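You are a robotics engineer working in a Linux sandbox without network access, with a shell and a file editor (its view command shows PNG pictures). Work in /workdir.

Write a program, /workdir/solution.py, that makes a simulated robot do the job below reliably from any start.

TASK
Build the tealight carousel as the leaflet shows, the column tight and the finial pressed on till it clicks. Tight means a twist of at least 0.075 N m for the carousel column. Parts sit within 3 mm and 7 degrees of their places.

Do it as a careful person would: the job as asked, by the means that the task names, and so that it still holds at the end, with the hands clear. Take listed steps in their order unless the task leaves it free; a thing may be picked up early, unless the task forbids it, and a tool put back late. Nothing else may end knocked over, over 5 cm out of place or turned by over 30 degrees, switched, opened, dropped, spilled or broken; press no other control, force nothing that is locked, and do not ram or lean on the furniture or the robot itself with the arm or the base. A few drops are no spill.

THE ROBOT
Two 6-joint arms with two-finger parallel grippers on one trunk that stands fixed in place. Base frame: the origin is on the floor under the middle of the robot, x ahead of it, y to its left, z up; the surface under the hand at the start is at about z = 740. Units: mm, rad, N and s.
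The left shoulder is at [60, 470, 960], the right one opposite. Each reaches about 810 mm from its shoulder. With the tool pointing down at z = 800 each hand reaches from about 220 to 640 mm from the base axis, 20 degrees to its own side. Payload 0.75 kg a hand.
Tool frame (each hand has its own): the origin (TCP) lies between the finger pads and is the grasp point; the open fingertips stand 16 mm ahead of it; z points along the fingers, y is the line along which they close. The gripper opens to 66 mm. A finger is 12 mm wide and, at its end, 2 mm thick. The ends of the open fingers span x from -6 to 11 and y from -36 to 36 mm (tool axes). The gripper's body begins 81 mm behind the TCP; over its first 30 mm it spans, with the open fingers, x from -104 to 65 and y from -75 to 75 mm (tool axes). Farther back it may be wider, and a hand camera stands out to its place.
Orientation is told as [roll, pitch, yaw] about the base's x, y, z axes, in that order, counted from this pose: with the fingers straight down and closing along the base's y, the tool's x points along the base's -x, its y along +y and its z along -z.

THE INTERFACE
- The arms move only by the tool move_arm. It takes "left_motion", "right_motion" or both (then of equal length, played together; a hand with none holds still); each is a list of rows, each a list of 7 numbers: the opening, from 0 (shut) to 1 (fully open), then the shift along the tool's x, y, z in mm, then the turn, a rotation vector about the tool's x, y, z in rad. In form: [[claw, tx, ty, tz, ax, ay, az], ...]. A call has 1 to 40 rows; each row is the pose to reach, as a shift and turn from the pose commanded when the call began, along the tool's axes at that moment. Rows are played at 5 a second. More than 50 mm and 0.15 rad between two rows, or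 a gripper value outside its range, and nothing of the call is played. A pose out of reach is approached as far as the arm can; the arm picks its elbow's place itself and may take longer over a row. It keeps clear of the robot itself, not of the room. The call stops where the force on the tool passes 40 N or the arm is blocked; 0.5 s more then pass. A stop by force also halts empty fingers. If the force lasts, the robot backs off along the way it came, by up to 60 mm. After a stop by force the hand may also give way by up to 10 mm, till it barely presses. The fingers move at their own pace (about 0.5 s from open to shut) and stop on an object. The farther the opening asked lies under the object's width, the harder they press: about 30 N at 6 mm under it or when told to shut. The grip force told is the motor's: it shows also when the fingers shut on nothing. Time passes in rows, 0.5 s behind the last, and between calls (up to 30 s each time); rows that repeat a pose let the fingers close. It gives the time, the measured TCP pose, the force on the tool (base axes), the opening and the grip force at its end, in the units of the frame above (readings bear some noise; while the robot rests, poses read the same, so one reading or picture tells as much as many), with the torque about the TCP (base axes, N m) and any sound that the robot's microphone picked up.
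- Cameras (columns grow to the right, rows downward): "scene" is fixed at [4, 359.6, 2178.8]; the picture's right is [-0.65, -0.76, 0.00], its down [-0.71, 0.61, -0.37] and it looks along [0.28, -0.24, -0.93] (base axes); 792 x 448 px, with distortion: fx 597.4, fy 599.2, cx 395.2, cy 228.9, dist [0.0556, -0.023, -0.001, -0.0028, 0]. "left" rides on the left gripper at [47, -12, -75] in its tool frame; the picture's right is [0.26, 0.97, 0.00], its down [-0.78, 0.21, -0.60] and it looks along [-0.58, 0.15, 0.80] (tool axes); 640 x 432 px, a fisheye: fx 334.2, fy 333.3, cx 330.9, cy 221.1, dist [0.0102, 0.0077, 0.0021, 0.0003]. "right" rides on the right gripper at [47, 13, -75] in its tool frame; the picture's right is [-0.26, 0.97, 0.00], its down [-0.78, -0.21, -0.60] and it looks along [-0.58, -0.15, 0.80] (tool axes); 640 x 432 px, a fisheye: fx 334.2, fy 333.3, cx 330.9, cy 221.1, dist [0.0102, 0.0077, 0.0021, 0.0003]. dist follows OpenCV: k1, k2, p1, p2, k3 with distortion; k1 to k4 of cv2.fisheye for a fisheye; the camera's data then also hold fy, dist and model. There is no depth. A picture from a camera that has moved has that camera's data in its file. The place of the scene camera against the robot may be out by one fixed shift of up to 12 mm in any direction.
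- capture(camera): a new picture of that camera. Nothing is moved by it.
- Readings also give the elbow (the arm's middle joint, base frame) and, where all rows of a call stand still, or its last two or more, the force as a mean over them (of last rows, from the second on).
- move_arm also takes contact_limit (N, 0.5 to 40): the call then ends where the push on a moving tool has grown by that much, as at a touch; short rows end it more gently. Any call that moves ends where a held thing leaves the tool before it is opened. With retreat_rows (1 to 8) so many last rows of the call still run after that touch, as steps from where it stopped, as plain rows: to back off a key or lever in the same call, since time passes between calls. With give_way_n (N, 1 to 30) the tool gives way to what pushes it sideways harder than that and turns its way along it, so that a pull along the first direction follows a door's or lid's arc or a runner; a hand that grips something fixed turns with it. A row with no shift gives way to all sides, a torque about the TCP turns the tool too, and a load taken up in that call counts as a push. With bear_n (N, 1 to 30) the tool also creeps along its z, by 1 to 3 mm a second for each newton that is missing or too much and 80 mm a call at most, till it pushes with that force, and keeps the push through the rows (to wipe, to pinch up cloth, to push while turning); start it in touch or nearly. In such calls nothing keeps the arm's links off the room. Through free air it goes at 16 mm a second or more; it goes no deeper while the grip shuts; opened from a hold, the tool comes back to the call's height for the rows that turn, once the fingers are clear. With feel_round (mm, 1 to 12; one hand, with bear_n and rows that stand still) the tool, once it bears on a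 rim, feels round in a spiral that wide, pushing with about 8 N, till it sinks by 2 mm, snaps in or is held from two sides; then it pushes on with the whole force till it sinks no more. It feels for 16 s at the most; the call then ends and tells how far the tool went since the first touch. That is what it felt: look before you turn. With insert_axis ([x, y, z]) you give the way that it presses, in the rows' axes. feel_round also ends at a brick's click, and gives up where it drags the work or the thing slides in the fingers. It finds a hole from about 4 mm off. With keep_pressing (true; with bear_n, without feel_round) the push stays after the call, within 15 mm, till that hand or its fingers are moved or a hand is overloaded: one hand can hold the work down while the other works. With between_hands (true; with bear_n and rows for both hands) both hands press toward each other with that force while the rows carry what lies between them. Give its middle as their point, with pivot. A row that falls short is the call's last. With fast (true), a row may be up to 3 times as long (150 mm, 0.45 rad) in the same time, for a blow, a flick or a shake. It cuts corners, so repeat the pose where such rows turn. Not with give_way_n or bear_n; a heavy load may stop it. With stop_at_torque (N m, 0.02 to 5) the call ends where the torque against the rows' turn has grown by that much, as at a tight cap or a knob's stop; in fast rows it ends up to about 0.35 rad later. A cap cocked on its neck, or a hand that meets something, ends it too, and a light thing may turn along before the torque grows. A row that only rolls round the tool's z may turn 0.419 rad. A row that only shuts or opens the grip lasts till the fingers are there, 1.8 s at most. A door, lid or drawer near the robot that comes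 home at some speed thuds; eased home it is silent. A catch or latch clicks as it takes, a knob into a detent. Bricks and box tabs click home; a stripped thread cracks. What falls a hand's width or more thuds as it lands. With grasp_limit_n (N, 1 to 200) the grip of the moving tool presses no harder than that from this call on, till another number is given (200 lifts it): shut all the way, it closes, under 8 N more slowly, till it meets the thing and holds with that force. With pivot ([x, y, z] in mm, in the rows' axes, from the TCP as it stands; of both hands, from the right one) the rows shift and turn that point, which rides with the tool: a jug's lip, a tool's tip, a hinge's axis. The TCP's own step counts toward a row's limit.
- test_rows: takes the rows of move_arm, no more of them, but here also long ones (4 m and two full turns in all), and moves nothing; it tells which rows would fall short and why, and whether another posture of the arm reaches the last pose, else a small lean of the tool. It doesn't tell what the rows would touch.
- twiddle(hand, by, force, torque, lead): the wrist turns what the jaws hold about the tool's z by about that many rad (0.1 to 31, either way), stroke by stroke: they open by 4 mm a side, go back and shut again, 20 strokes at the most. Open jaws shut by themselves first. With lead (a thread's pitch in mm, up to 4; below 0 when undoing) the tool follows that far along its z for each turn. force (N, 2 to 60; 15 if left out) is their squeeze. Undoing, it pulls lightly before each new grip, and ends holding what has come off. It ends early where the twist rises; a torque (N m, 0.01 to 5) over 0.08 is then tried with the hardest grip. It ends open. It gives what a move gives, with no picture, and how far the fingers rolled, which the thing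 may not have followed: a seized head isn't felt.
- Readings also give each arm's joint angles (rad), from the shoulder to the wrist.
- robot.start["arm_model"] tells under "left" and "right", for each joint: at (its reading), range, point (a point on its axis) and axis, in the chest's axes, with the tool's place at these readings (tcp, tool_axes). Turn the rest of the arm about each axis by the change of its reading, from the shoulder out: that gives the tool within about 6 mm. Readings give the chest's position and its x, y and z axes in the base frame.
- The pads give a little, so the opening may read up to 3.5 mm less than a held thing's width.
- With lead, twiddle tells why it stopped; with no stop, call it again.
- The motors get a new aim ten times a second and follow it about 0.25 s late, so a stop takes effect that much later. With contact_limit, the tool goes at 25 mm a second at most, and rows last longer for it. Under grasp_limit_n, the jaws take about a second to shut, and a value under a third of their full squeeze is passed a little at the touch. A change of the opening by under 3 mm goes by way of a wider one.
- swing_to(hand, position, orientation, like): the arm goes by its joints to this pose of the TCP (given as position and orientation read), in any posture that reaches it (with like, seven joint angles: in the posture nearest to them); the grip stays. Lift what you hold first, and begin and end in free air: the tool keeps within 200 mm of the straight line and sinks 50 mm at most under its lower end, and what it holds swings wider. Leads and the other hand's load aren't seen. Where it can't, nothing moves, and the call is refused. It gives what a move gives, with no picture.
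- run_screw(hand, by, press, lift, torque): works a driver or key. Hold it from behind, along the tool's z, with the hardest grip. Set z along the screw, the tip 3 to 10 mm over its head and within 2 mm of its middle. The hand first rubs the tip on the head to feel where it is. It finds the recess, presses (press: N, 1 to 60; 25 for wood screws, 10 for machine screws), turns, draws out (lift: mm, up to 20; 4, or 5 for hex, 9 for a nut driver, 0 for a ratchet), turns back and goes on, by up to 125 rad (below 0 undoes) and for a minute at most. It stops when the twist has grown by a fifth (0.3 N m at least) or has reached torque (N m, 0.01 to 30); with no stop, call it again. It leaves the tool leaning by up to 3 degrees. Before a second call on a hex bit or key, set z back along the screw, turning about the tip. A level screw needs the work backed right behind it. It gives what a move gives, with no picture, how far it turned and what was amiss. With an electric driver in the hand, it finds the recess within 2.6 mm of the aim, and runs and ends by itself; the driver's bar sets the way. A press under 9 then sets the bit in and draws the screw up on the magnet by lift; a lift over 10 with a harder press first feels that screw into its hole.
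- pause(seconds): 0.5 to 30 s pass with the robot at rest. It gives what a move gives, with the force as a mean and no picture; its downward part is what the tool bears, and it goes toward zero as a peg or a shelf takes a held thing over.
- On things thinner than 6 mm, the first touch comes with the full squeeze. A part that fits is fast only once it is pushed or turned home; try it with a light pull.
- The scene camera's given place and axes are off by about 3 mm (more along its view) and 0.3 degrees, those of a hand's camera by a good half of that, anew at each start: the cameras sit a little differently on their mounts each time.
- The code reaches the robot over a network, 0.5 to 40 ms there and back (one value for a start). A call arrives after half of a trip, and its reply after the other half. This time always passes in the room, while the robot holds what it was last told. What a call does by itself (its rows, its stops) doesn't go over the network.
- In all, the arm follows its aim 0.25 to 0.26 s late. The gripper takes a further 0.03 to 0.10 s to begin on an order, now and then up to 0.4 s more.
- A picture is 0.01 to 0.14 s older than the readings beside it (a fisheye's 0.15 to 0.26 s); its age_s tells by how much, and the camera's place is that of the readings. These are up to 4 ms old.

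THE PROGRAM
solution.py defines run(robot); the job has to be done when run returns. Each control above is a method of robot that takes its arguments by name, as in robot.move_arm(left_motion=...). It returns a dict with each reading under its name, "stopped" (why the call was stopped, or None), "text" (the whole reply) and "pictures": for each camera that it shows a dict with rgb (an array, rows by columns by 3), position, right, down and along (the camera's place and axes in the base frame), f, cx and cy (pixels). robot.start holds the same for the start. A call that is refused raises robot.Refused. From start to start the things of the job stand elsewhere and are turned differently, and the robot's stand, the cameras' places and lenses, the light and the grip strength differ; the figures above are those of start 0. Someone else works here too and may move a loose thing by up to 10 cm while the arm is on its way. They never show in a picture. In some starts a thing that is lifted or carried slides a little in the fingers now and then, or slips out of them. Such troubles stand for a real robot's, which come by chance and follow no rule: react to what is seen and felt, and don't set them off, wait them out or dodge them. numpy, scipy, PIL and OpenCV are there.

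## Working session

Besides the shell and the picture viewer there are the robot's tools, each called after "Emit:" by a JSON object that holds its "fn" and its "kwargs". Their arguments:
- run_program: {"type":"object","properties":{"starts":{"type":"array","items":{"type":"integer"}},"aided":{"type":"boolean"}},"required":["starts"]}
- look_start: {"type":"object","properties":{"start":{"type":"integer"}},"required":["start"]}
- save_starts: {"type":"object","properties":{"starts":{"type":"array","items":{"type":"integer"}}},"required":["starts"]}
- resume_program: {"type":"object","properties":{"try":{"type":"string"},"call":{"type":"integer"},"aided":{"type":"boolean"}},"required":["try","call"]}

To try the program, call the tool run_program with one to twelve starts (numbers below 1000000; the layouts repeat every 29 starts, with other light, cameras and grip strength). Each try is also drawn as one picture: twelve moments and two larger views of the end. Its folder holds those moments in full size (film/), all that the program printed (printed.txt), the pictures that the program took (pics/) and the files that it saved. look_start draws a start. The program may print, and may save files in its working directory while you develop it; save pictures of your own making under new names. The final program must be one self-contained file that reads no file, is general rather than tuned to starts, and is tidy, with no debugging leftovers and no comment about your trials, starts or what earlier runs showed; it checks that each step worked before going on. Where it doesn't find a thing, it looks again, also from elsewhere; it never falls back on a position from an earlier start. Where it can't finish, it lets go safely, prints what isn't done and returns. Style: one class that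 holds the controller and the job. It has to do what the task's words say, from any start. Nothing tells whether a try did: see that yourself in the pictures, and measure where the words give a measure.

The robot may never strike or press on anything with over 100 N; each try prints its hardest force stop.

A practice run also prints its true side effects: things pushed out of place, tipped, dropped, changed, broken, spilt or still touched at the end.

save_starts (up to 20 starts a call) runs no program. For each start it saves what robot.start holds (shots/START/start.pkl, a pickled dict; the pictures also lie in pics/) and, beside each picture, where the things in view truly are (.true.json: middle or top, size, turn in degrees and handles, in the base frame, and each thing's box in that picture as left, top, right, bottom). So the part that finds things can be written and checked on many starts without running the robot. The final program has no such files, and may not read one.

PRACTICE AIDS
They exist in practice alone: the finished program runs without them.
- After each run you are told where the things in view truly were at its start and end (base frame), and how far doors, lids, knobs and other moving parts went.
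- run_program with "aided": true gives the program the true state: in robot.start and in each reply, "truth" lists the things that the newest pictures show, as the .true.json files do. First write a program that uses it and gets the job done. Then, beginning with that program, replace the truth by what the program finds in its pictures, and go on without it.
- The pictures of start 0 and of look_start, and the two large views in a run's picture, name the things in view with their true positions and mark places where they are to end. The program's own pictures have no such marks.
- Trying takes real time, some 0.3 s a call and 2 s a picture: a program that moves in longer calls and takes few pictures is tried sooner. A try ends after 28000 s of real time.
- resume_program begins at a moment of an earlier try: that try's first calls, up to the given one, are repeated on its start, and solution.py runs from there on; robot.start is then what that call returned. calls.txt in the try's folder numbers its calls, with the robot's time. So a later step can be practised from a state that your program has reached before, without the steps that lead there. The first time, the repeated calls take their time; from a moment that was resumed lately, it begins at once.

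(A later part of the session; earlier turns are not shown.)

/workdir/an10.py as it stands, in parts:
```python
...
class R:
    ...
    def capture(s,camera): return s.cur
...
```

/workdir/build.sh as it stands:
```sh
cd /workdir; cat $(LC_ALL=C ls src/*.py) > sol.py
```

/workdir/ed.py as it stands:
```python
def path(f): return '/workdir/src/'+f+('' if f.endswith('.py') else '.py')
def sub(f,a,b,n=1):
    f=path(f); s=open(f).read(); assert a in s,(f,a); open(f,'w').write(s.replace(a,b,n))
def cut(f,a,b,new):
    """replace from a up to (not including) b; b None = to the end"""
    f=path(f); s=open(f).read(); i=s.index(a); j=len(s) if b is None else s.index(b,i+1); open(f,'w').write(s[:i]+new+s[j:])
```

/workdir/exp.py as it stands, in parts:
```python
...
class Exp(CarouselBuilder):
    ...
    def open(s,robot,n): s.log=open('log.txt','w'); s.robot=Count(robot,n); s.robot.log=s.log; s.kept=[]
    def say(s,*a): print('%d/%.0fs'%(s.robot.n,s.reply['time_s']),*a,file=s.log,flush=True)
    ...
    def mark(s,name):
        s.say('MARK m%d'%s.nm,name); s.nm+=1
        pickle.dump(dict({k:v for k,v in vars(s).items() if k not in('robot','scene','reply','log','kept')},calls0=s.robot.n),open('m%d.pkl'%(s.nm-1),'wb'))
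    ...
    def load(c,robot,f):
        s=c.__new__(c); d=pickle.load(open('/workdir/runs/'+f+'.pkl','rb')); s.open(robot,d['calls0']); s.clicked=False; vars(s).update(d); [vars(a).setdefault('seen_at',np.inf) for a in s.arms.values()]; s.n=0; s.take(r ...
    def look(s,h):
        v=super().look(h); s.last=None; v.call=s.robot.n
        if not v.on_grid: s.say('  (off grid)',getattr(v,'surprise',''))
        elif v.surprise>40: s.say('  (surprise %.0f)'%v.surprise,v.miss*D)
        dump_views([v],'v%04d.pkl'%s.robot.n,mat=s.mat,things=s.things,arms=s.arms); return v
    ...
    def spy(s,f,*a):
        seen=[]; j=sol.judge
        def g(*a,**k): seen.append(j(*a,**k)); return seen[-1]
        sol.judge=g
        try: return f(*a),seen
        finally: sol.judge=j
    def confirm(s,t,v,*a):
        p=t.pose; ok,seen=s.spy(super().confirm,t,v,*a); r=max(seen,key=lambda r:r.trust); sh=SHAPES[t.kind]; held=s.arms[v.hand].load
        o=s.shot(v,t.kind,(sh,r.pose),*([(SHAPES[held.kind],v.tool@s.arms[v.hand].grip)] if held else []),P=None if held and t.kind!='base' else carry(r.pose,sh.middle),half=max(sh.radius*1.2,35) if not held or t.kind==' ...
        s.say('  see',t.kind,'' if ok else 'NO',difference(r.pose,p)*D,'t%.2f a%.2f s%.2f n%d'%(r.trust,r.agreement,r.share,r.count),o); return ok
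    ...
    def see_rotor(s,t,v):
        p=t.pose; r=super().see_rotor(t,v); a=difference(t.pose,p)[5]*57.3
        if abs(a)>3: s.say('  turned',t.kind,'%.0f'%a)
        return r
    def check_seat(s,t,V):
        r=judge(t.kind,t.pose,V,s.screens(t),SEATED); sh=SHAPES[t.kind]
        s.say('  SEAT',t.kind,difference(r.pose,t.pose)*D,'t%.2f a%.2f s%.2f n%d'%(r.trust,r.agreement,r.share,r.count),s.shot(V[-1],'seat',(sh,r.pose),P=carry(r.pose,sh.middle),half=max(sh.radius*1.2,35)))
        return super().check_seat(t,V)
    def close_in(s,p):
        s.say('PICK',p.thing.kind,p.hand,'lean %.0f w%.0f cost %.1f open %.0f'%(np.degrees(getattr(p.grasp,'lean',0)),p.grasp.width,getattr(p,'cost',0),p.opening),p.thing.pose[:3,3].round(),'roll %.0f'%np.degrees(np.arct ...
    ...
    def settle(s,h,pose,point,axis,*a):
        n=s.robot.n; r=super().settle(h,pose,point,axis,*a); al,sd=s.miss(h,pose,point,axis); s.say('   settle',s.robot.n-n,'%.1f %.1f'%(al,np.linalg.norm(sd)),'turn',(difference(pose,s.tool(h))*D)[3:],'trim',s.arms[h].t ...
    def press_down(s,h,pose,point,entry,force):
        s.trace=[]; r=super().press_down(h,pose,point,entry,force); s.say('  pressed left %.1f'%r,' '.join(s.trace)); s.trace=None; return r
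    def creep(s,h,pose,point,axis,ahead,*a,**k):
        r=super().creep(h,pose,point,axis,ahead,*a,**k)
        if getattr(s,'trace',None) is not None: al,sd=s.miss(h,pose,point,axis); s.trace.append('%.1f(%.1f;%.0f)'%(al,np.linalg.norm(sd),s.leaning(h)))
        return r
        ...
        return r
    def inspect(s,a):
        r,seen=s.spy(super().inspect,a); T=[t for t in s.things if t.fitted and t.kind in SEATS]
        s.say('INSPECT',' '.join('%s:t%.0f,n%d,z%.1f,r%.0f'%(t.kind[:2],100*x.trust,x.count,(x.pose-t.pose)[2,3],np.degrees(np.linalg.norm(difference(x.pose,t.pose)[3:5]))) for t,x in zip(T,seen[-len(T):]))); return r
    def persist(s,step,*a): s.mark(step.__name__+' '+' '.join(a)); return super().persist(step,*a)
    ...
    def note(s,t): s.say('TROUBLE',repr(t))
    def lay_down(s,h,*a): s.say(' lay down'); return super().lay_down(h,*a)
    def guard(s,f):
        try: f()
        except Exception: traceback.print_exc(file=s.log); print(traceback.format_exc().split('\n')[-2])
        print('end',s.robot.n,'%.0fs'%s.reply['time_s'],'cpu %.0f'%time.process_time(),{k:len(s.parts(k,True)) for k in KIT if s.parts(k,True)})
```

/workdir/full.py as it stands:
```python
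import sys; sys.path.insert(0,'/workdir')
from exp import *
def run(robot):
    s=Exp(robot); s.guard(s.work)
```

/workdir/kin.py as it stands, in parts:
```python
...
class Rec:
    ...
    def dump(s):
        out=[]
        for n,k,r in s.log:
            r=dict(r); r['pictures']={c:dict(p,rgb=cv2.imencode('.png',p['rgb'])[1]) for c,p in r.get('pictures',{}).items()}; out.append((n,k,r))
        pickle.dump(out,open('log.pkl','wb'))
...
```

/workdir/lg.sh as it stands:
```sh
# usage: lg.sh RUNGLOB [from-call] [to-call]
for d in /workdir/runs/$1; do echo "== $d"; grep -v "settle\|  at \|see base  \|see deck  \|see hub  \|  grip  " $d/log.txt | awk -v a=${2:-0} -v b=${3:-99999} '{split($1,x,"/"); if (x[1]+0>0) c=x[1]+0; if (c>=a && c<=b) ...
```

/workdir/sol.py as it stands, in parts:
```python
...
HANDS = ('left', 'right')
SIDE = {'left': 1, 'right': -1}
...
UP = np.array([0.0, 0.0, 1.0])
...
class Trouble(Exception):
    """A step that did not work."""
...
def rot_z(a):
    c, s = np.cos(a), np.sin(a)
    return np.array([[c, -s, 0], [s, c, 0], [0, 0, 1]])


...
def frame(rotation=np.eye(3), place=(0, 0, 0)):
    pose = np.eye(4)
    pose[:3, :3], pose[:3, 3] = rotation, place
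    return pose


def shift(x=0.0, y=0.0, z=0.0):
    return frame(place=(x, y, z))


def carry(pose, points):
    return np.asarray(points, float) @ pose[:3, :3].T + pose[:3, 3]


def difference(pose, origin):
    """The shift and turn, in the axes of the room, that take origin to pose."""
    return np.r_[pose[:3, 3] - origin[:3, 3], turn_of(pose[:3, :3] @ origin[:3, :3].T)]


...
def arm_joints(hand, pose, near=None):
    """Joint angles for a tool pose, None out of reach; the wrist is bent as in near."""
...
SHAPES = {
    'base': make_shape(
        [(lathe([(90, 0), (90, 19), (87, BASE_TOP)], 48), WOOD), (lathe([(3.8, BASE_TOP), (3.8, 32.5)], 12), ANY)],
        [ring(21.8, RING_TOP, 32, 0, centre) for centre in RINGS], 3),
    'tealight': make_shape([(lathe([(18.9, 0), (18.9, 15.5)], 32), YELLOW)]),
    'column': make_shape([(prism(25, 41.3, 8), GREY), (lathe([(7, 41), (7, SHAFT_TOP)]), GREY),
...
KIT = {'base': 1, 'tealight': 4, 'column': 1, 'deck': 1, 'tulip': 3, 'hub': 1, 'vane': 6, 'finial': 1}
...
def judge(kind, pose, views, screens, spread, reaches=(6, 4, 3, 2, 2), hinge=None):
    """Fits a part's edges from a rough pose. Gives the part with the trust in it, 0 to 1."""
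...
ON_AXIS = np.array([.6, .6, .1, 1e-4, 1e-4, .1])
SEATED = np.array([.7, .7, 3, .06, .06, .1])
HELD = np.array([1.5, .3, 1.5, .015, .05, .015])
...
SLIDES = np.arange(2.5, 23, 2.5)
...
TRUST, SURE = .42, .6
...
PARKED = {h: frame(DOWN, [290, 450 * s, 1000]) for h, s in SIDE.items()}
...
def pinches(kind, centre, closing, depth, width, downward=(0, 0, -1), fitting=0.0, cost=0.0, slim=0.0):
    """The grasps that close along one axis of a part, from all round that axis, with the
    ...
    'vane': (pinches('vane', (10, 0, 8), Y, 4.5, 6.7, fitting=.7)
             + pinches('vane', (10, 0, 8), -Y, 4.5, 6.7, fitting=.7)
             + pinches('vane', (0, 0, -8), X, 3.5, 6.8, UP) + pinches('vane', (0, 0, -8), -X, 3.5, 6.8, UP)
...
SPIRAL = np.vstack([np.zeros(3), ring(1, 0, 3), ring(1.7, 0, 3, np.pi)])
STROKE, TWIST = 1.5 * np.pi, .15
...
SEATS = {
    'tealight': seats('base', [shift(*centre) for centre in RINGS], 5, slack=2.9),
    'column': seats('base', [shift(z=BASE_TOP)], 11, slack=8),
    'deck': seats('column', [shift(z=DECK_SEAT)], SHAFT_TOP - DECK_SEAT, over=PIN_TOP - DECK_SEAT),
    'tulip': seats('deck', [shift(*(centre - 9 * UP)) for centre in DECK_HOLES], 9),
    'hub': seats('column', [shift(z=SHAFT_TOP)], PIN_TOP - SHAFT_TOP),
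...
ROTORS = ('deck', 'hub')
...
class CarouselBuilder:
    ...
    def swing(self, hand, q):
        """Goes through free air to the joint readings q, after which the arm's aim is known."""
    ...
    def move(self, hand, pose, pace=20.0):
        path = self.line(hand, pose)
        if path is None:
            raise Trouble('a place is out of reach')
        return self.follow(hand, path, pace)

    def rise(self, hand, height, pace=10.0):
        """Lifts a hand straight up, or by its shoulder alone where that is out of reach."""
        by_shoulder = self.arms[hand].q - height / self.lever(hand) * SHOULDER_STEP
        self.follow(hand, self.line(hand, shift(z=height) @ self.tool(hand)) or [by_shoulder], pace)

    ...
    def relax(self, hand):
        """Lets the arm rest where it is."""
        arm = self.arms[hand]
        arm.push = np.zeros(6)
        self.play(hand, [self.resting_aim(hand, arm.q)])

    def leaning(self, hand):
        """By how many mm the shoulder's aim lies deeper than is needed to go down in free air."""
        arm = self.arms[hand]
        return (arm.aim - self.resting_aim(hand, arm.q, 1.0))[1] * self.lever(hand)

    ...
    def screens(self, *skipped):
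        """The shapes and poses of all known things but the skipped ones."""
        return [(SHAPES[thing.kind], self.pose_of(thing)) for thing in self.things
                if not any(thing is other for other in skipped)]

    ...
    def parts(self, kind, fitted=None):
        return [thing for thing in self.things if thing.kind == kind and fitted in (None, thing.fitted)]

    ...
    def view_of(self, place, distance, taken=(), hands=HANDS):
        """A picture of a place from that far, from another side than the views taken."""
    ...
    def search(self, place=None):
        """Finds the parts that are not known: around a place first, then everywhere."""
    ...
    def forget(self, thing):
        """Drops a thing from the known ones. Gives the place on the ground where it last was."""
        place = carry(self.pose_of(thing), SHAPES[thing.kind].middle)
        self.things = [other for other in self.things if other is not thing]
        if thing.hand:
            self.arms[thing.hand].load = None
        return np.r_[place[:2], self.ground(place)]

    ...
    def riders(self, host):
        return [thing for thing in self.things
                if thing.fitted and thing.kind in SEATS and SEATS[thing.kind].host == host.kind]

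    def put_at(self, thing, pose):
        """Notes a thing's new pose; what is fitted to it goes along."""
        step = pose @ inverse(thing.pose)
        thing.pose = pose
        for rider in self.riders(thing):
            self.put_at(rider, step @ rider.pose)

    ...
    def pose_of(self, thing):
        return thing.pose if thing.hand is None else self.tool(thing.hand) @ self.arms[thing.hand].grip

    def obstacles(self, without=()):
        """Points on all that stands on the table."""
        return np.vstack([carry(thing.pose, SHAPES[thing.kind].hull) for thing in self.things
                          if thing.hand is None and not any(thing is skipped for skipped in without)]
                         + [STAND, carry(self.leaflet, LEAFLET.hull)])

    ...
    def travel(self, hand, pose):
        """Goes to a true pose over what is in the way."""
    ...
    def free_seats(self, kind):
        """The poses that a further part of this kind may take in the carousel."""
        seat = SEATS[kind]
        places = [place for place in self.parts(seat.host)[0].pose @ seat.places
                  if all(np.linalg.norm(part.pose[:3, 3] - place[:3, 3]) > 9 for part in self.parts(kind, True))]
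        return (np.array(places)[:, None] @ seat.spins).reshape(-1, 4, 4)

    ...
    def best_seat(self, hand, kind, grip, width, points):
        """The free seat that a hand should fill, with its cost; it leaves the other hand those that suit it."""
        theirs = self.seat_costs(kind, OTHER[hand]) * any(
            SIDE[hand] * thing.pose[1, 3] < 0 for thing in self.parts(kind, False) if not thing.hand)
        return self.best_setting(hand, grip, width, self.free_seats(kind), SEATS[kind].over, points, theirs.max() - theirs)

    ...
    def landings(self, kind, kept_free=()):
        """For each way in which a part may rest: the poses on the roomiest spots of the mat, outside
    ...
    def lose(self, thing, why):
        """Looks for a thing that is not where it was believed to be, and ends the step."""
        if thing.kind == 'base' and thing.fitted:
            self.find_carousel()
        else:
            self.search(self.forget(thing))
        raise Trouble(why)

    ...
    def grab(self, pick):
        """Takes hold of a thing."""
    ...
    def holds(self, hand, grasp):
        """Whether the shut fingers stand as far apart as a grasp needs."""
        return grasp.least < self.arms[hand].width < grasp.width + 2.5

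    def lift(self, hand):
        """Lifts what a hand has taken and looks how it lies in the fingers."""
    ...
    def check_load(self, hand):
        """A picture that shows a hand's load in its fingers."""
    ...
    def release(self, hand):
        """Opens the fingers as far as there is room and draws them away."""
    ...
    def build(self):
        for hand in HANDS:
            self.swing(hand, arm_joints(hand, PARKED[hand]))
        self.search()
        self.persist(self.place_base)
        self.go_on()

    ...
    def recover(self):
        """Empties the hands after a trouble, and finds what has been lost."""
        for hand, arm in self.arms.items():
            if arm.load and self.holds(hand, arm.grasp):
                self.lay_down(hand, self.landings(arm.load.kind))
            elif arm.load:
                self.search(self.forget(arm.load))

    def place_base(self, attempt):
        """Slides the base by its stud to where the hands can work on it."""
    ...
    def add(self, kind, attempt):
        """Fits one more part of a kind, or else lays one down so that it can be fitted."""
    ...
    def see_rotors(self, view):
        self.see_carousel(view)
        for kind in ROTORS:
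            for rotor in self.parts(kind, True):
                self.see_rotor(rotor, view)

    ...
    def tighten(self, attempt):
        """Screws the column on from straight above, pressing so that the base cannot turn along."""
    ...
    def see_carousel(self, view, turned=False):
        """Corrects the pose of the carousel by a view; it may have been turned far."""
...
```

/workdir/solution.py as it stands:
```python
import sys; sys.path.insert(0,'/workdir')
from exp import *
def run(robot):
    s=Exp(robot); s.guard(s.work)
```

```bash
cd /workdir; python - <<'E'
from ed import sub,cut
cut('cf_find','        for slide in SLIDES','        for reach in (1, 2.5)','''        if seen.agreement < .8:
            lower = max((judge(kind, shift(z=-slide) @ pose, [view], screens, HELD, (4, 3, 2, 2), hinge) for slide in SLIDES),
                        key=lambda option: option.trust)
            if lower.trust > seen.trust + .03 and lower.agreement > seen.agreement + .06:
                seen, pose = lower, lower.pose
''')
sub('b3x_colour','np.arange(2.5, 23, 2.5)','np.arange(2.5, 28, 2.5)')

# rotors: keep the old pose where it does not show
sub('cf_find','''        self.put_at(rotor, steps[merits.argmax()] @ rotor.pose)
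        return self.confirm(rotor, view, ON_AXIS, (3, 2))''','''        before = rotor.pose
        self.put_at(rotor, steps[merits.argmax()] @ before)
        if self.confirm(rotor, view, ON_AXIS, (3, 2)):
            self.nudged_rotors.discard(rotor.kind)
        else:
            self.put_at(rotor, before)''')
sub('cf_find','''which spin freely, has turned with what rides
        on it. Tells whether it shows."""''','''which spin freely, has turned with what rides
        on it, if the view shows it."""''')
sub('c_ctrl','self.robot, self.clicked = robot, False','self.robot, self.clicked, self.nudged_rotors, self.setbacks = robot, False, set(), []')
sub('d_plan','''                costs += use.cost + use.grasp.cost + 2 * (1 + tools[:, 2, 2])
                found''','''                costs += use.cost + use.grasp.cost + 2 * (1 + tools[:, 2, 2])
                costs += 3 * sum(pick.hand == hand and pick.grasp is use.grasp for pick in self.setbacks)
                found''')

cut('e_hand','    def press_down(',None,'''    def seat_of(self, thing):
        """The free seat in whose opening a part stands so deep that it may be fast, or None."""
        if thing.kind not in SEATS or not self.parts(SEATS[thing.kind].host, True):
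            return None
        goals = self.free_seats(thing.kind)
        offs = np.array([difference(self.pose_of(thing), goal) for goal in goals])
        gaps = np.linalg.norm(offs * [1, 1, 0, 12, 12, 12], axis=1)
        inside = gaps.min() < 5 and -6 < offs[gaps.argmin(), 2] < SEATS[thing.kind].entry - 5
        return goals[gaps.argmin()] if inside else None

    def press_down(self, hand, goal, more_force):
        """Lowers a hand's load into the opening of its seat, towards the pose goal, till the arm
        leans on it. On the opening's rim it feels around. Gives what the load then lacks to be in."""
        arm = self.arms[hand]
        seat, offsets, self.clicked = SEATS[arm.load.kind], list(SPIRAL), False
        pose, point = goal @ inverse(arm.grip), carry(arm.grip, seat.point)
        self.nudged_rotors = set(ROTORS)
        for _ in range(40):
            left, sideways = self.miss(hand, pose, point, -UP)
            inside, bearing = left < seat.entry - 3, self.leaning(hand) > seat.force + more_force
            if left < -3 or self.clicked and inside or bearing and (inside or not offsets or left > seat.entry + 4):
                break
            aim = shift(*-sideways) @ pose if inside else shift(*offsets.pop(0)) @ pose if bearing else pose
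            step = 0 if bearing else np.clip(left, 2.5, 8) if inside and self.leaning(hand) < 1 else 2.5
            if not self.creep(hand, aim, point, -UP, step, free=left > seat.entry + 2):
                break
        return self.miss(hand, pose, point, -UP)[0]

    def fit(self, hand):
        """Puts a hand's load in its place in the carousel and keeps holding it there. Gives that place."""
        arm = self.arms[hand]
        kind, seat = arm.load.kind, SEATS[arm.load.kind]
        host, place = self.parts(seat.host)[0], None

        def tool(height):
            return shift(z=height) @ host.pose @ place @ inverse(arm.grip)

        def come_to(height):
            self.move(hand, tool(height + 3), 6)
            self.settle(hand, tool(height), carry(arm.grip, seat.point), -UP)

        def miss():
            return self.miss(hand, tool(0), carry(arm.grip, seat.point), -UP)

        def look_again():
            """Looks at load and host; the other hand looks at a host that may have turned out of sight."""
            view = self.check_load(hand)
            self.see_carousel(view)
            if host.kind in ROTORS:
                self.see_rotor(host, view)
            if host.kind in self.nudged_rotors:
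                self.rise(hand, max(seat.over + 18 - miss()[0], 1))
                self.check_seat(host, [])
                self.nudged_rotors.discard(host.kind)

        for attempt in range(8):
            if place is None or np.linalg.norm(miss()[1]) > 12:
                cost, goal = self.best_seat(hand, kind, arm.grip, arm.width, self.obstacles())
                if cost > 45:
                    raise Trouble(f'the {kind} cannot be fitted as it is held')
                place = inverse(host.pose) @ goal
                self.travel(hand, tool(seat.over + 18))
            else:
                if miss()[0] > seat.over + 8 > seat.entry + 8:
                    come_to(seat.over + 4)
                come_to(seat.entry + 4.5)
            look_again()
            if miss()[0] < seat.entry + 10 and np.linalg.norm(miss()[1]) < 3:
                left = self.press_down(hand, host.pose @ place, attempt / 2)
                if self.clicked if kind == 'finial' else left < seat.slack:
                    return host.pose @ place
                self.relax(hand)
                if left < seat.entry - 3 and kind != 'finial':
                    self.check_load(hand)
                    if self.seat_of(arm.load) is not None:
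                        return host.pose @ place
                self.rise(hand, max(seat.entry + 10 - miss()[0], 6), 6)
        raise Trouble(f'the {kind} does not go in')
''')

cut('f_job','    def build(self):','    def note(','''    def build(self):
        """Does step after step, each anew after a trouble, as long as the work gets on."""
        for hand in HANDS:
            self.swing(hand, arm_joints(hand, PARKED[hand]))
        self.search()
        self.go_on()

    def go_on(self):
        attempt = 0
        for _ in range(MOST_STEPS):
            before = self.undone()
            try:
                self.recover()
                if self.advance(attempt):
                    return
            except (Trouble, self.robot.Refused) as trouble:
                self.note(trouble)
            attempt = 0 if len(self.undone()) < len(before) else attempt + 1
            if attempt == MOST_ATTEMPTS:
                break
        raise Trouble('no try worked')

    def undone(self):
        """What is left to do, in the leaflet's order."""
        steps = []
        for kind, count in KIT.items():
            steps += [kind] * (count - len(self.parts(kind, True))) + ['tightening'] * (kind == 'column' and not self.tight)
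        return steps

    def advance(self, attempt):
        """Does the next step. Tells whether the job is done."""
        step = next(iter(self.undone()), None)
        if step is None:
            self.inspect()
        elif step == 'base':
            self.place_base()
        elif step == 'tightening':
            self.tighten()
        else:
            self.add(step, attempt)
        return step is None

''')
sub('f_job','''            if arm.load and self.holds(hand, arm.grasp):
                self.lay_down(hand, self.landings(arm.load.kind))
            elif arm.load:
                self.search(self.forget(arm.load))''','''            if not arm.load:
                continue
            if not self.holds(hand, arm.grasp):
                self.search(self.forget(arm.load))
            elif self.seat_of(arm.load) is None:
                self.lay_down(hand, self.landings(arm.load.kind))
            else:
                self.release(hand)''')
sub('f_job','def place_base(self, attempt):','def place_base(self):')
sub('f_job','''            self.search()
            return False
        base''','''            return self.search()
        base''')
sub('f_job','''            base.fitted = True
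            return True
''','''            base.fitted = True
            return
''')
sub('f_job','''< 12
        return base.fitted
''','''< 12
''')
cut('f_job','''        self.grab(pick)
        self.lift(hand)
        if pick.use.landings:''','    def see_rotors','''        self.setbacks.append(pick)
        self.grab(pick)
        seat = self.seat_of(thing)
        if seat is None:
            self.lift(hand)
            if pick.use.landings:
                return self.lay_down(hand, pick.use.landings)
            seat = self.fit(hand)
        else:
            self.press_down(hand, seat, 3)
        self.release(hand)
        thing.pose, thing.fitted = seat, True
        view = self.look(hand)
        self.see_rotors(view)
        self.check_seat(thing, [view], MOST_TILT + .02 * attempt)
        self.setbacks.clear()

''')
cut('f_job','    def check_seat(','    def inspect','''    def check_seat(self, thing, views, tilt=2 * MOST_TILT):
        """Makes sure that a fitted part sits in its place; if not, it counts as loose again."""
        for more in (True, True, False):
            seen = judge(thing.kind, thing.pose, views, self.screens(thing), SEATED)
            off = difference(seen.pose, thing.pose)
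            if seen.trust > TRUST and off[2] < SEATS[thing.kind].slack and np.linalg.norm(off[3:5]) < tilt:
                if thing.kind == 'column':
                    thing.pose = thing.pose @ frame(rot_z(off[5]))
                return
            for view in self.view_of(carry(thing.pose, SHAPES[thing.kind].middle), 190, views) if more else ():
                self.see_rotors(view)
                views = views[-1:] + [view]
        thing.fitted = False
        if seen.trust <= TRUST:
            for rider in self.riders(thing):
                self.forget(rider)
            self.lose(thing, f'the {thing.kind} is not in its place')
        self.put_at(thing, seen.pose)
        raise Trouble(f'the {thing.kind} is not fully in')

''')
sub('f_job','def inspect(self, attempt):','def inspect(self):')
sub('f_job','''                self.check_seat(thing, views)
        return True
''','''                self.check_seat(thing, views)
''')
sub('f_job','def tighten(self, attempt):','def tighten(self):')
sub('f_job','''        self.tight = twist >= TWIST
        return self.tight
''','''        self.tight = twist >= TWIST
''')
sub('f_job','''print(f'Not done, as {trouble}: {", ".join(self.undone()) or "the last check"}.')''','''print(f'Given up, as {trouble}. Not done: {", ".join(self.undone()) or "the last check"}.')''')
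sub('b4_reach',"ROTORS = ('deck', 'hub')","ROTORS = ('deck', 'hub')\nMOST_TILT = .115\nMOST_ATTEMPTS, MOST_STEPS = 10, 90")
E
grep -n "KIT = " src/*; grep -n "confirm_host\|persist" src/* exp.py
```

```text
src/b2_parts.py:47:KIT = {'base': 1, 'tealight': 4, 'column': 1, 'deck': 1, 'tulip': 3, 'hub': 1, 'vane': 6, 'finial': 1}
exp.py:91:    def persist(s,step,*a): s.mark(step.__name__+' '+' '.join(a)); return super().persist(step,*a)
```

```bash
cd /workdir; python - <<'E'
from ed import sub,cut
sub('e_hand','''                self.rise(hand, max(seat.over + 18 - miss()[0], 1))
                self.check_seat(host, [])''','''                self.check_seat(host, [])''')
sub('f_job','''            for rider in self.riders(thing):
                self.forget(rider)
''','')
sub('cf_find','''        """Drops a thing from the known ones. Gives the place on the ground where it last was."""
''','''        """Drops a thing and what rides on it from the known ones. Gives the place on the ground where it last was."""
        for rider in self.riders(thing):
            self.forget(rider)
''')
sub('b4_reach',"pinches('vane', (10, 0, 8), -Y, 4.5, 6.7, fitting=.7)","pinches('vane', (10, 0, 8), -Y, 4.5, 6.7, fitting=.7, slim=2)")
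s=open('exp.py').read()
s=s.replace("def persist(s,step,*a): s.mark(step.__name__+' '+' '.join(a)); return super().persist(step,*a)","def advance(s,a): s.mark('%s try %d'%(s.undone()[:1],a)); return super().advance(a)")
s=s.replace("def press_down(s,h,pose,point,entry,force):\n        s.trace=[]; r=super().press_down(h,pose,point,entry,force)","def press_down(s,*a):\n        s.trace=[]; r=super().press_down(*a)")
s=s.replace("def inspect(s,a):\n        r,seen=s.spy(super().inspect,a)","def inspect(s):\n        r,seen=s.spy(super().inspect)")
s=s.replace("""def check_seat(s,t,V):
        r=judge""","""def check_seat(s,t,V,*a):
        if not V: s.say('  SIDE LOOK',t.kind); return super().check_seat(t,V,*a)
        r=judge""").replace("return super().check_seat(t,V)\n","return super().check_seat(t,V,*a)\n")
s=s.replace("""        print('end',""","""        if s.robot.start.get('truth'):
            tr={}
            for c in ('left','right','scene'): tr.update({(t['name'],round(t['centre'][0]),round(t['centre'][1])):t for t in s.robot.r.capture(camera=c)['truth']})
            pickle.dump(tr,open('truth_end.pkl','wb')); print('tilts',' '.join('%s:%s'%(t['name'].split()[-1][:3],t.get('tilt',0)) for t in tr.values() if t.get('tilt')))
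        print('end',""")
open('exp.py','w').write(s)
E
sh build.sh; cp full.py solution.py; python -c "import sol"; grep -n "truth" -r runs/0*/log.txt | head -2; python -c "
import json;print(json.load(open('shots/0/pics/000_scene.true.json'))['things'][:12])"
```

```text
[{'name': 'beeswax tealight', 'centre': [293.0, 33.0, 756.0], 'size': [38.0, 38.0, 17.0], 'yaw': 152.0, 'tilt': 0, 'foot_top_z': [748.0, 765.0], 'box': [410, 273, 425, 289]}, {'name': 'beeswax tealight', 'centre': [282.0, 170.0, 756.0], 'size': [38.0, 38.0, 17.0], 'yaw': 135.0, 'tilt': 0, 'foot_top_z': [748.0, 765.0], 'box': [370, 312, 385, 328]}, {'name': 'beeswax tealight', 'centre': [322.0, -122.0, 756.0], 'size': [38.0, 38.0, 17.0], 'yaw': -161.0, 'tilt': 0, 'foot_top_z': [748.0, 765.0], 'box': [448, 226, 463, 242]}, {'name': 'beeswax tealight', 'centre': [315.0, -302.0, 756.0], 'size': [38.0, 38.0, 17.0], 'yaw': -165.0, 'tilt': 0, 'foot_top_z': [748.0, 765.0], 'box': [500, 187, 516, 202]}, {'name': 'carousel base', 'centre': [509.0, -19.0, 764.0], 'size': [180.0, 180.0, 33.0], 'yaw': 175.0, 'tilt': 0, 'foot_top_z': [748.0, 781.0], 'box': [343, 175, 412, 241]}, {'name': 'green deck', 'centre': [293.0, 264.0, 761.0], 'size': [74.0, 85.0, 26.0], 'yaw': -4.0, 'tilt': 0, 'foot_top_z': [748.0, 774.0], 'box': [344, 328, 361, 360]}, {'name': 'wooden tulip', 'centre': [527.0, -213.0, 767.0], 'size': [15.0, 15.0, 39.0], 'yaw': -109.0, 'tilt': 0, 'foot_top_z': [748.0, 787.0], 'box': [426, 153, 432, 162]}, {'name': 'wooden tulip', 'centre': [299.0, -246.0, 767.0], 'size': [15.0, 15.0, 39.0], 'yaw': 76.0, 'tilt': 0, 'foot_top_z': [748.0, 787.0], 'box': [495, 205, 501, 213]}, {'name': 'wooden tulip', 'centre': [312.0, -192.0, 767.0], 'size': [15.0, 15.0, 39.0], 'yaw': -148.0, 'tilt': 0, 'foot_top_z': [748.0, 787.0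], 'box': [476, 214, 482, 222]}, {'name': 'vane hub', 'centre': [564.0, -160.0, 758.0], 'size': [54.0, 62.0, 20.0], 'yaw': -90.0, 'tilt': 0, 'foot_top_z': [748.0, 768.0], 'box': [393, 150, 416, 173]}, {'name': 'card vane', 'centre': [370.0, 420.0, 747.0], 'size': [91.0, 45.0, 33.0], 'yaw': 138.0, 'tilt': 34, 'foot_top_z': [712.0, 782.0], 'box': [262, 342, 283, 382]}, {'name': 'card vane', 'centre': [405.0, 255.0, 769.0], 'size': [91.0, 45.0, 33.0], 'yaw': 0.0, 'tilt': 0, 'foot_top_z': [752.0, 785.0], 'box': [300, 287, 324, 312]}]
```

Emit:
{"fn": "run_program", "kwargs": {"starts": [37,40,63,64,67,68], "aided": true}}

```text
start 37: the program ran to its end; ended at 1168 s after 791 calls; force stops 0; side effects: none; picture: runs/036_start37/film.png
truly, at the start (base frame, mm): beeswax tealight middle [512.0, 134.0, 756.0], turned 103.0 degrees; beeswax tealight middle [482.0, 198.0, 756.0], turned -173.0 degrees; beeswax tealight middle [478.0, -131.0, 756.0], turned -11.0 degrees; beeswax tealight middle [303.0, -243.0, 756.0], turned 38.0 degrees; carousel base middle [484.0, 0.0, 764.0], turned -90.0 degrees; green deck middle [523.0, 274.0, 761.0], turned 87.0 degrees; wooden tulip middle [320.0, -84.0, 767.0], turned 157.0 degrees; wooden tulip middle [615.0, -354.0, 767.0], turned 27.0 degrees; wooden tulip middle [508.0, -430.0, 759.0], turned 128.0 degrees; vane hub middle [516.0, -325.0, 758.0], turned -26.0 degrees; card vane middle [489.0, 420.0, 751.0], turned 123.0 degrees; card vane middle [387.0, 408.0, 751.0], turned 43.0 degrees; card vane middle [293.0, 222.0, 762.0], turned 85.0 degrees; card vane middle [297.0, -153.0, 752.0], turned -47.0 degrees; card vane middle [324.0, 113.0, 762.0], turned 88.0 degrees; card vane middle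 [380.0, -398.0, 753.0], turned -19.0 degrees
truly, at the end (base frame, mm): beeswax tealight middle [430.0, 48.0, 778.0], turned 64.0 degrees; beeswax tealight middle [344.0, 68.0, 778.0], turned -174.0 degrees; beeswax tealight middle [409.0, -39.0, 778.0], turned -21.0 degrees; beeswax tealight middle [322.0, -18.0, 778.0], turned 16.0 degrees; carousel base middle [376.0, 14.0, 764.0], turned -104.0 degrees; green deck middle [376.0, 14.0, 827.0], turned 82.0 degrees; wooden tulip middle [397.0, -2.0, 837.0], turned -178.0 degrees; wooden tulip middle [379.0, 41.0, 837.0], turned 99.0 degrees; wooden tulip middle [351.0, 5.0, 837.0], turned -126.0 degrees; vane hub middle [376.0, 14.0, 870.0], turned 14.0 degrees; card vane middle [434.0, 28.0, 881.0], turned 14.0 degrees; card vane middle [393.0, 71.0, 881.0], turned 74.0 degrees; card vane middle [334.0, 57.0, 881.0], turned 134.0 degrees; card vane middle [317.0, 0.0, 881.0], turned -166.0 degrees; card vane middle [359.0, -43.0, 881.0], turned -106.0 degrees; card vane middle [417.0, -29.0, 881.0], turned -46.0 degrees
The carousel is built.
tilts van:3 van:3 van:3 van:3 van:3 van:3
end 788 1168s cpu 113 {'base': 1, 'tealight': 4, 'column': 1, 'deck': 1, 'tulip': 3, 'hub': 1, 'vane': 6, 'finial': 1}

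start 40: the program ran to its end; ended at 1333 s after 880 calls; force stops 0; side effects: none; picture: runs/036_start40/film.png
truly, at the start (base frame, mm): beeswax tealight middle [577.0, 203.0, 756.0], turned 136.0 degrees; beeswax tealight middle [330.0, 39.0, 756.0], turned 26.0 degrees; beeswax tealight middle [403.0, 57.0, 756.0], turned 25.0 degrees; beeswax tealight middle [426.0, -62.0, 756.0], turned -114.0 degrees; carousel base middle [570.0, -71.0, 764.0], turned -176.0 degrees; green deck middle [685.0, 236.0, 760.0], turned -174.0 degrees; wooden tulip middle [587.0, -410.0, 767.0], turned -114.0 degrees; wooden tulip middle [515.0, -468.0, 759.0], turned -108.0 degrees; wooden tulip middle [689.0, -338.0, 759.0], turned -55.0 degrees; vane hub middle [518.0, 91.0, 758.0], turned 74.0 degrees; card vane middle [436.0, 280.0, 761.0], turned 165.0 degrees; card vane middle [478.0, 186.0, 755.0], turned -11.0 degrees; card vane middle [550.0, 346.0, 751.0], turned -167.0 degrees; card vane middle [571.0, -301.0, 755.0], turned -125.0 degrees; card vane middle [340.0, -178.0, 753.0], turned 143.0 degrees; card vane middle [656.0, -442.0, 752.0], turned -101.0 degrees
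truly, at the end (base frame, mm): beeswax tealight middle [455.0, -49.0, 778.0], turned 131.0 degrees; beeswax tealight middle [452.0, 41.0, 778.0], turned 1.0 degrees; beeswax tealight middle [362.0, 38.0, 778.0], turned 178.0 degrees; beeswax tealight middle [365.0, -51.0, 778.0], turned 7.0 degrees; carousel base middle [408.0, -5.0, 764.0], turned -178.0 degrees; green deck middle [408.0, -6.0, 827.0], turned -166.0 degrees; wooden tulip middle [382.0, -12.0, 837.0], turned -157.0 degrees; wooden tulip middle [416.0, 20.0, 837.0], turned 3.0 degrees; vane hub middle [408.0, -5.0, 870.0], turned 112.0 degrees; card vane middle [467.0, -14.0, 881.0], turned -8.0 degrees; card vane middle [386.0, 51.0, 881.0], turned 112.0 degrees; card vane middle [349.0, 4.0, 881.0], turned 172.0 degrees; card vane middle [371.0, -52.0, 881.0], turned -128.0 degrees; card vane middle [445.0, 42.0, 881.0], turned 52.0 degrees; card vane middle [431.0, -60.0, 881.0], turned -68.0 degrees; carousel column middle [408.0, -5.0, 830.0], turned -82.0 degrees
The carousel is built.
tilts van:3 van:3 van:3 van:3 van:3 van:3
end 877 1332s cpu 116 {'base': 1, 'tealight': 4, 'column': 1, 'deck': 1, 'tulip': 3, 'hub': 1, 'vane': 6, 'finial': 1}

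start 63: the program ran to its end; ended at 1549 s after 945 calls; force stops 0; side effects: none; picture: runs/036_start63/film.png
truly, at the start (base frame, mm): beeswax tealight middle [317.0, 48.0, 753.0], turned -4.0 degrees; beeswax tealight middle [323.0, 203.0, 755.0], turned -71.0 degrees; beeswax tealight middle [374.0, -85.0, 756.0], turned -70.0 degrees; beeswax tealight middle [569.0, -291.0, 756.0], turned 59.0 degrees; carousel base middle [515.0, -25.0, 764.0], turned -84.0 degrees; green deck middle [569.0, 392.0, 753.0], turned 142.0 degrees; wooden tulip middle [601.0, -444.0, 759.0], turned -85.0 degrees; wooden tulip middle [549.0, -204.0, 767.0], turned -118.0 degrees; wooden tulip middle [676.0, -377.0, 767.0], turned -35.0 degrees; vane hub middle [531.0, -495.0, 750.0], turned -9.0 degrees; card vane middle [508.0, 233.0, 762.0], turned 1.0 degrees; card vane middle [392.0, 347.0, 758.0], turned 11.0 degrees; card vane middle [454.0, 145.0, 769.0], turned 0.0 degrees; card vane middle [460.0, -204.0, 762.0], turned 24.0 degrees; card vane middle [455.0, -305.0, 769.0], turned 0.0 degrees; card vane middle [428.0, -415.0, 755.0], turned 57.0 degrees
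truly, at the end (base frame, mm): beeswax tealight middle [361.0, 43.0, 778.0], turned -123.0 degrees; beeswax tealight middle [450.0, 47.0, 778.0], turned 153.0 degrees; beeswax tealight middle [365.0, -48.0, 778.0], turned -28.0 degrees; beeswax tealight middle [455.0, -42.0, 778.0], turned 93.0 degrees; carousel base middle [407.0, 0.0, 764.0], turned -87.0 degrees; green deck middle [408.0, 0.0, 827.0], turned 118.0 degrees; wooden tulip middle [394.0, -24.0, 837.0], turned -46.0 degrees; wooden tulip middle [395.0, 23.0, 837.0], turned -69.0 degrees; vane hub middle [407.0, 0.0, 870.0], turned -32.0 degrees; card vane middle [409.0, 60.0, 881.0], turned 88.0 degrees; card vane middle [458.0, -31.0, 881.0], turned -32.0 degrees; card vane middle [356.0, 32.0, 881.0], turned 148.0 degrees; card vane middle [460.0, 29.0, 881.0], turned 28.0 degrees; card vane middle [405.0, -59.0, 881.0], turned -92.0 degrees; card vane middle [354.0, -28.0, 881.0], turned -152.0 degrees; carousel column middle [407.0, 0.0, 830.0], turned -140.0 degrees
The carousel is built.
tilts van:3 van:3 van:3 van:3 van:3 van:3
end 942 1549s cpu 244 {'base': 1, 'tealight': 4, 'column': 1, 'deck': 1, 'tulip': 3, 'hub': 1, 'vane': 6, 'finial': 1}

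start 64: the program ran to its end; ended at 1205 s after 787 calls; force stops 0; side effects: none; picture: runs/036_start64/film.png
truly, at the start (base frame, mm): beeswax tealight middle [273.0, 58.0, 755.0], turned 66.0 degrees; beeswax tealight middle [283.0, 178.0, 756.0], turned 50.0 degrees; beeswax tealight middle [303.0, -216.0, 756.0], turned -178.0 degrees; beeswax tealight middle [322.0, -369.0, 756.0], turned -86.0 degrees; carousel base middle [484.0, -50.0, 764.0], turned -90.0 degrees; green deck middle [507.0, 259.0, 761.0], turned 14.0 degrees; wooden tulip middle [418.0, -279.0, 767.0], turned -83.0 degrees; wooden tulip middle [654.0, -416.0, 759.0], turned -119.0 degrees; wooden tulip middle [483.0, -185.0, 767.0], turned 28.0 degrees; vane hub middle [564.0, -210.0, 758.0], turned -90.0 degrees; card vane middle [615.0, 377.0, 747.0], turned 32.0 degrees; card vane middle [317.0, 321.0, 752.0], turned 102.0 degrees; card vane middle [405.0, 145.0, 769.0], turned 0.0 degrees; card vane middle [355.0, -438.0, 752.0], turned 2.0 degrees; card vane middle [508.0, -346.0, 762.0], turned -108.0 degrees; card vane middle [511.0, -489.0, 747.0], turned -49.0 degrees
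truly, at the end (base frame, mm): beeswax tealight middle [424.0, 28.0, 778.0], turned -116.0 degrees; beeswax tealight middle [334.0, 37.0, 778.0], turned 119.0 degrees; beeswax tealight middle [325.0, -52.0, 778.0], turned -171.0 degrees; beeswax tealight middle [415.0, -61.0, 778.0], turned 31.0 degrees; carousel base middle [374.0, -12.0, 764.0], turned -96.0 degrees; green deck middle [374.0, -12.0, 827.0], turned 42.0 degrees; wooden tulip middle [380.0, -39.0, 837.0], turned -100.0 degrees; wooden tulip middle [394.0, 6.0, 837.0], turned -91.0 degrees; vane hub middle [374.0, -12.0, 870.0], turned -108.0 degrees; card vane middle [315.0, -25.0, 882.0], turned -168.0 degrees; card vane middle [334.0, 32.0, 881.0], turned 132.0 degrees; card vane middle [392.0, 45.0, 881.0], turned 72.0 degrees; card vane middle [415.0, -56.0, 881.0], turned -48.0 degrees; card vane middle [432.0, 1.0, 881.0], turned 12.0 degrees; card vane middle [356.0, -69.0, 881.0], turned -108.0 degrees; carousel column middle [374.0, -12.0, 830.0], turned -118.0 degrees
The carousel is built.
tilts van:3 van:3 van:3 van:3 van:3 van:3
end 784 1205s cpu 118 {'base': 1, 'tealight': 4, 'column': 1, 'deck': 1, 'tulip': 3, 'hub': 1, 'vane': 6, 'finial': 1}

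start 67: the program ran to its end; ended at 90 s after 38 calls; force stops 0; side effects: none; picture: runs/036_start67/film.png
truly, at the start (base frame, mm): beeswax tealight middle [450.0, -136.0, 756.0], turned -152.0 degrees; beeswax tealight middle [495.0, 142.0, 756.0], turned -144.0 degrees; beeswax tealight middle [318.0, -314.0, 756.0], turned 145.0 degrees; beeswax tealight middle [304.0, -227.0, 756.0], turned -52.0 degrees; carousel base middle [484.0, 0.0, 764.0], turned -90.0 degrees; green deck middle [554.0, 245.0, 761.0], turned -90.0 degrees; wooden tulip middle [292.0, -151.0, 767.0], turned 145.0 degrees; wooden tulip middle [506.0, -279.0, 767.0], turned 118.0 degrees; wooden tulip middle [359.0, -143.0, 767.0], turned 73.0 degrees; vane hub middle [527.0, -219.0, 758.0], turned -172.0 degrees; card vane middle [378.0, 397.0, 751.0], turned 59.0 degrees; card vane middle [579.0, 338.0, 762.0], turned -135.0 degrees; card vane middle [444.0, 210.0, 762.0], turned 164.0 degrees; card vane middle [438.0, -228.0, 762.0], turned 94.0 degrees; card vane middle [302.0, -59.0, 762.0], turned 79.0 degrees; card vane middle [492.0, -415.0, 751.0], turned -73.0 degrees
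truly, at the end (base frame, mm): beeswax tealight middle [450.0, -136.0, 756.0], turned -152.0 degrees; beeswax tealight middle [495.0, 142.0, 756.0], turned -144.0 degrees; beeswax tealight middle [318.0, -314.0, 756.0], turned 145.0 degrees; beeswax tealight middle [304.0, -227.0, 756.0], turned -52.0 degrees; carousel base middle [484.0, 0.0, 764.0], turned -90.0 degrees; green deck middle [554.0, 245.0, 761.0], turned -90.0 degrees; wooden tulip middle [292.0, -151.0, 767.0], turned 145.0 degrees; wooden tulip middle [506.0, -279.0, 767.0], turned 118.0 degrees; wooden tulip middle [359.0, -143.0, 767.0], turned 73.0 degrees; vane hub middle [527.0, -219.0, 758.0], turned -172.0 degrees; card vane middle [378.0, 397.0, 751.0], turned 59.0 degrees; card vane middle [579.0, 338.0, 762.0], turned -135.0 degrees; card vane middle [444.0, 210.0, 762.0], turned 164.0 degrees; card vane middle [438.0, -228.0, 762.0], turned 94.0 degrees; card vane middle [302.0, -59.0, 762.0], turned 79.0 degrees; card vane middle [492.0, -415.0, 751.0], turned -73.0 degrees
Given up, as no try worked. Not done: base, tealight, tealight, tealight, tealight, column, tightening, deck, tulip, tulip, tulip, hub, vane, vane, vane, vane, vane, vane, finial.
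tilts van:37 van:88 van:88 van:88 van:88 van:33
end 35 90s cpu 25 {}

start 68: the program ran to its end; ended at 92 s after 39 calls; force stops 0; side effects: none; picture: runs/036_start68/film.png
truly, at the start (base frame, mm): beeswax tealight middle [301.0, 229.0, 756.0], turned 164.0 degrees; beeswax tealight middle [426.0, 83.0, 756.0], turned -145.0 degrees; beeswax tealight middle [274.0, -229.0, 755.0], turned -81.0 degrees; beeswax tealight middle [306.0, -391.0, 756.0], turned -65.0 degrees; carousel base middle [484.0, -50.0, 764.0], turned -90.0 degrees; green deck middle [554.0, 195.0, 761.0], turned -90.0 degrees; wooden tulip middle [474.0, -480.0, 759.0], turned -144.0 degrees; wooden tulip middle [393.0, -413.0, 767.0], turned -44.0 degrees; wooden tulip middle [533.0, -327.0, 767.0], turned 145.0 degrees; vane hub middle [480.0, -415.0, 758.0], turned -143.0 degrees; card vane middle [456.0, 238.0, 762.0], turned -41.0 degrees; card vane middle [354.0, 363.0, 751.0], turned 126.0 degrees; card vane middle [405.0, 145.0, 769.0], turned 0.0 degrees; card vane middle [325.0, 38.0, 762.0], turned -56.0 degrees; card vane middle [454.0, -226.0, 762.0], turned 33.0 degrees; card vane middle [614.0, -451.0, 749.0], turned 177.0 degrees
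truly, at the end (base frame, mm): beeswax tealight middle [301.0, 229.0, 756.0], turned 164.0 degrees; beeswax tealight middle [426.0, 83.0, 756.0], turned -145.0 degrees; beeswax tealight middle [274.0, -229.0, 755.0], turned -81.0 degrees; beeswax tealight middle [306.0, -391.0, 756.0], turned -65.0 degrees; carousel base middle [484.0, -50.0, 764.0], turned -90.0 degrees; green deck middle [554.0, 195.0, 761.0], turned -90.0 degrees; wooden tulip middle [474.0, -480.0, 759.0], turned -144.0 degrees; wooden tulip middle [393.0, -413.0, 767.0], turned -44.0 degrees; wooden tulip middle [533.0, -327.0, 767.0], turned 145.0 degrees; vane hub middle [480.0, -415.0, 758.0], turned -143.0 degrees; card vane middle [456.0, 238.0, 762.0], turned -41.0 degrees; card vane middle [354.0, 363.0, 751.0], turned 126.0 degrees; card vane middle [405.0, 145.0, 769.0], turned 0.0 degrees; card vane middle [325.0, 38.0, 762.0], turned -56.0 degrees; card vane middle [454.0, -226.0, 762.0], turned 33.0 degrees; card vane middle [614.0, -451.0, 749.0], turned 177.0 degrees
Given up, as no try worked. Not done: base, tealight, tealight, tealight, tealight, column, tightening, deck, tulip, tulip, tulip, hub, vane, vane, vane, vane, vane, vane, finial.
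tilts tea:24 van:88 van:37 van:88 van:88 van:43
end 36 92s cpu 26 {}
```

```bash
cd /workdir; sh lg.sh 036_start67 | head -20; sh lg.sh 036_start68 | head -20; for k in 37 40 63 64; do echo $k; grep -h "TROUBLE\|SIDE\|!! .*stopped" runs/036_start$k/log.txt | cut -c1-150; done
```

```text
== /workdir/runs/036_start67
33/61s survey xxxxxxxxxxxxxx
33/61s MARK m0 ['base'] try 0
33/61s TROUBLE Trouble('there is no room for the vane')
33/61s MARK m1 ['base'] try 1
33/61s TROUBLE Trouble('there is no room for the vane')
33/61s MARK m2 ['base'] try 2
33/61s TROUBLE Trouble('there is no room for the vane')
33/61s MARK m3 ['base'] try 3
33/61s TROUBLE Trouble('there is no room for the vane')
33/61s MARK m4 ['base'] try 4
33/61s TROUBLE Trouble('there is no room for the vane')
33/61s MARK m5 ['base'] try 5
33/61s TROUBLE Trouble('there is no room for the vane')
33/61s MARK m6 ['base'] try 6
33/61s TROUBLE Trouble('there is no room for the vane')
33/61s MARK m7 ['base'] try 7
33/61s TROUBLE Trouble('there is no room for the vane')
33/61s MARK m8 ['base'] try 8
33/61s TROUBLE Trouble('there is no room for the vane')
== /workdir/runs/036_start68
35/66s survey xxxxxxxxxxxxxx
35/66s MARK m0 ['base'] try 0
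35/66s TROUBLE Trouble('there is no room for the vane')
35/66s MARK m1 ['base'] try 1
35/66s TROUBLE Trouble('there is no room for the vane')
35/66s MARK m2 ['base'] try 2
35/66s TROUBLE Trouble('there is no room for the vane')
35/66s MARK m3 ['base'] try 3
35/66s TROUBLE Trouble('there is no room for the vane')
35/66s MARK m4 ['base'] try 4
35/66s TROUBLE Trouble('there is no room for the vane')
35/66s MARK m5 ['base'] try 5
35/66s TROUBLE Trouble('there is no room for the vane')
35/66s MARK m6 ['base'] try 6
35/66s TROUBLE Trouble('there is no room for the vane')
35/66s MARK m7 ['base'] try 7
35/66s TROUBLE Trouble('there is no room for the vane')
35/66s MARK m8 ['base'] try 8
35/66s TROUBLE Trouble('there is no room for the vane')
37
67/160s TROUBLE Trouble('the base is no longer there')
40
738/1078s   SIDE LOOK hub
745/1107s TROUBLE Trouble('the arm was stopped on its way')
63
593/903s TROUBLE Trouble('the vane is not fully in')
729/1134s TROUBLE Trouble('no vane can be grasped')
737/1157s TROUBLE Trouble('no vane can be grasped')
745/1180s TROUBLE Trouble('no vane can be grasped')
753/1203s TROUBLE Trouble('no vane can be grasped')
761/1227s TROUBLE Trouble('no vane can be grasped')
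769/1250s TROUBLE Trouble('no vane can be grasped')
64
634/934s TROUBLE Trouble('the vane is no longer there')
```

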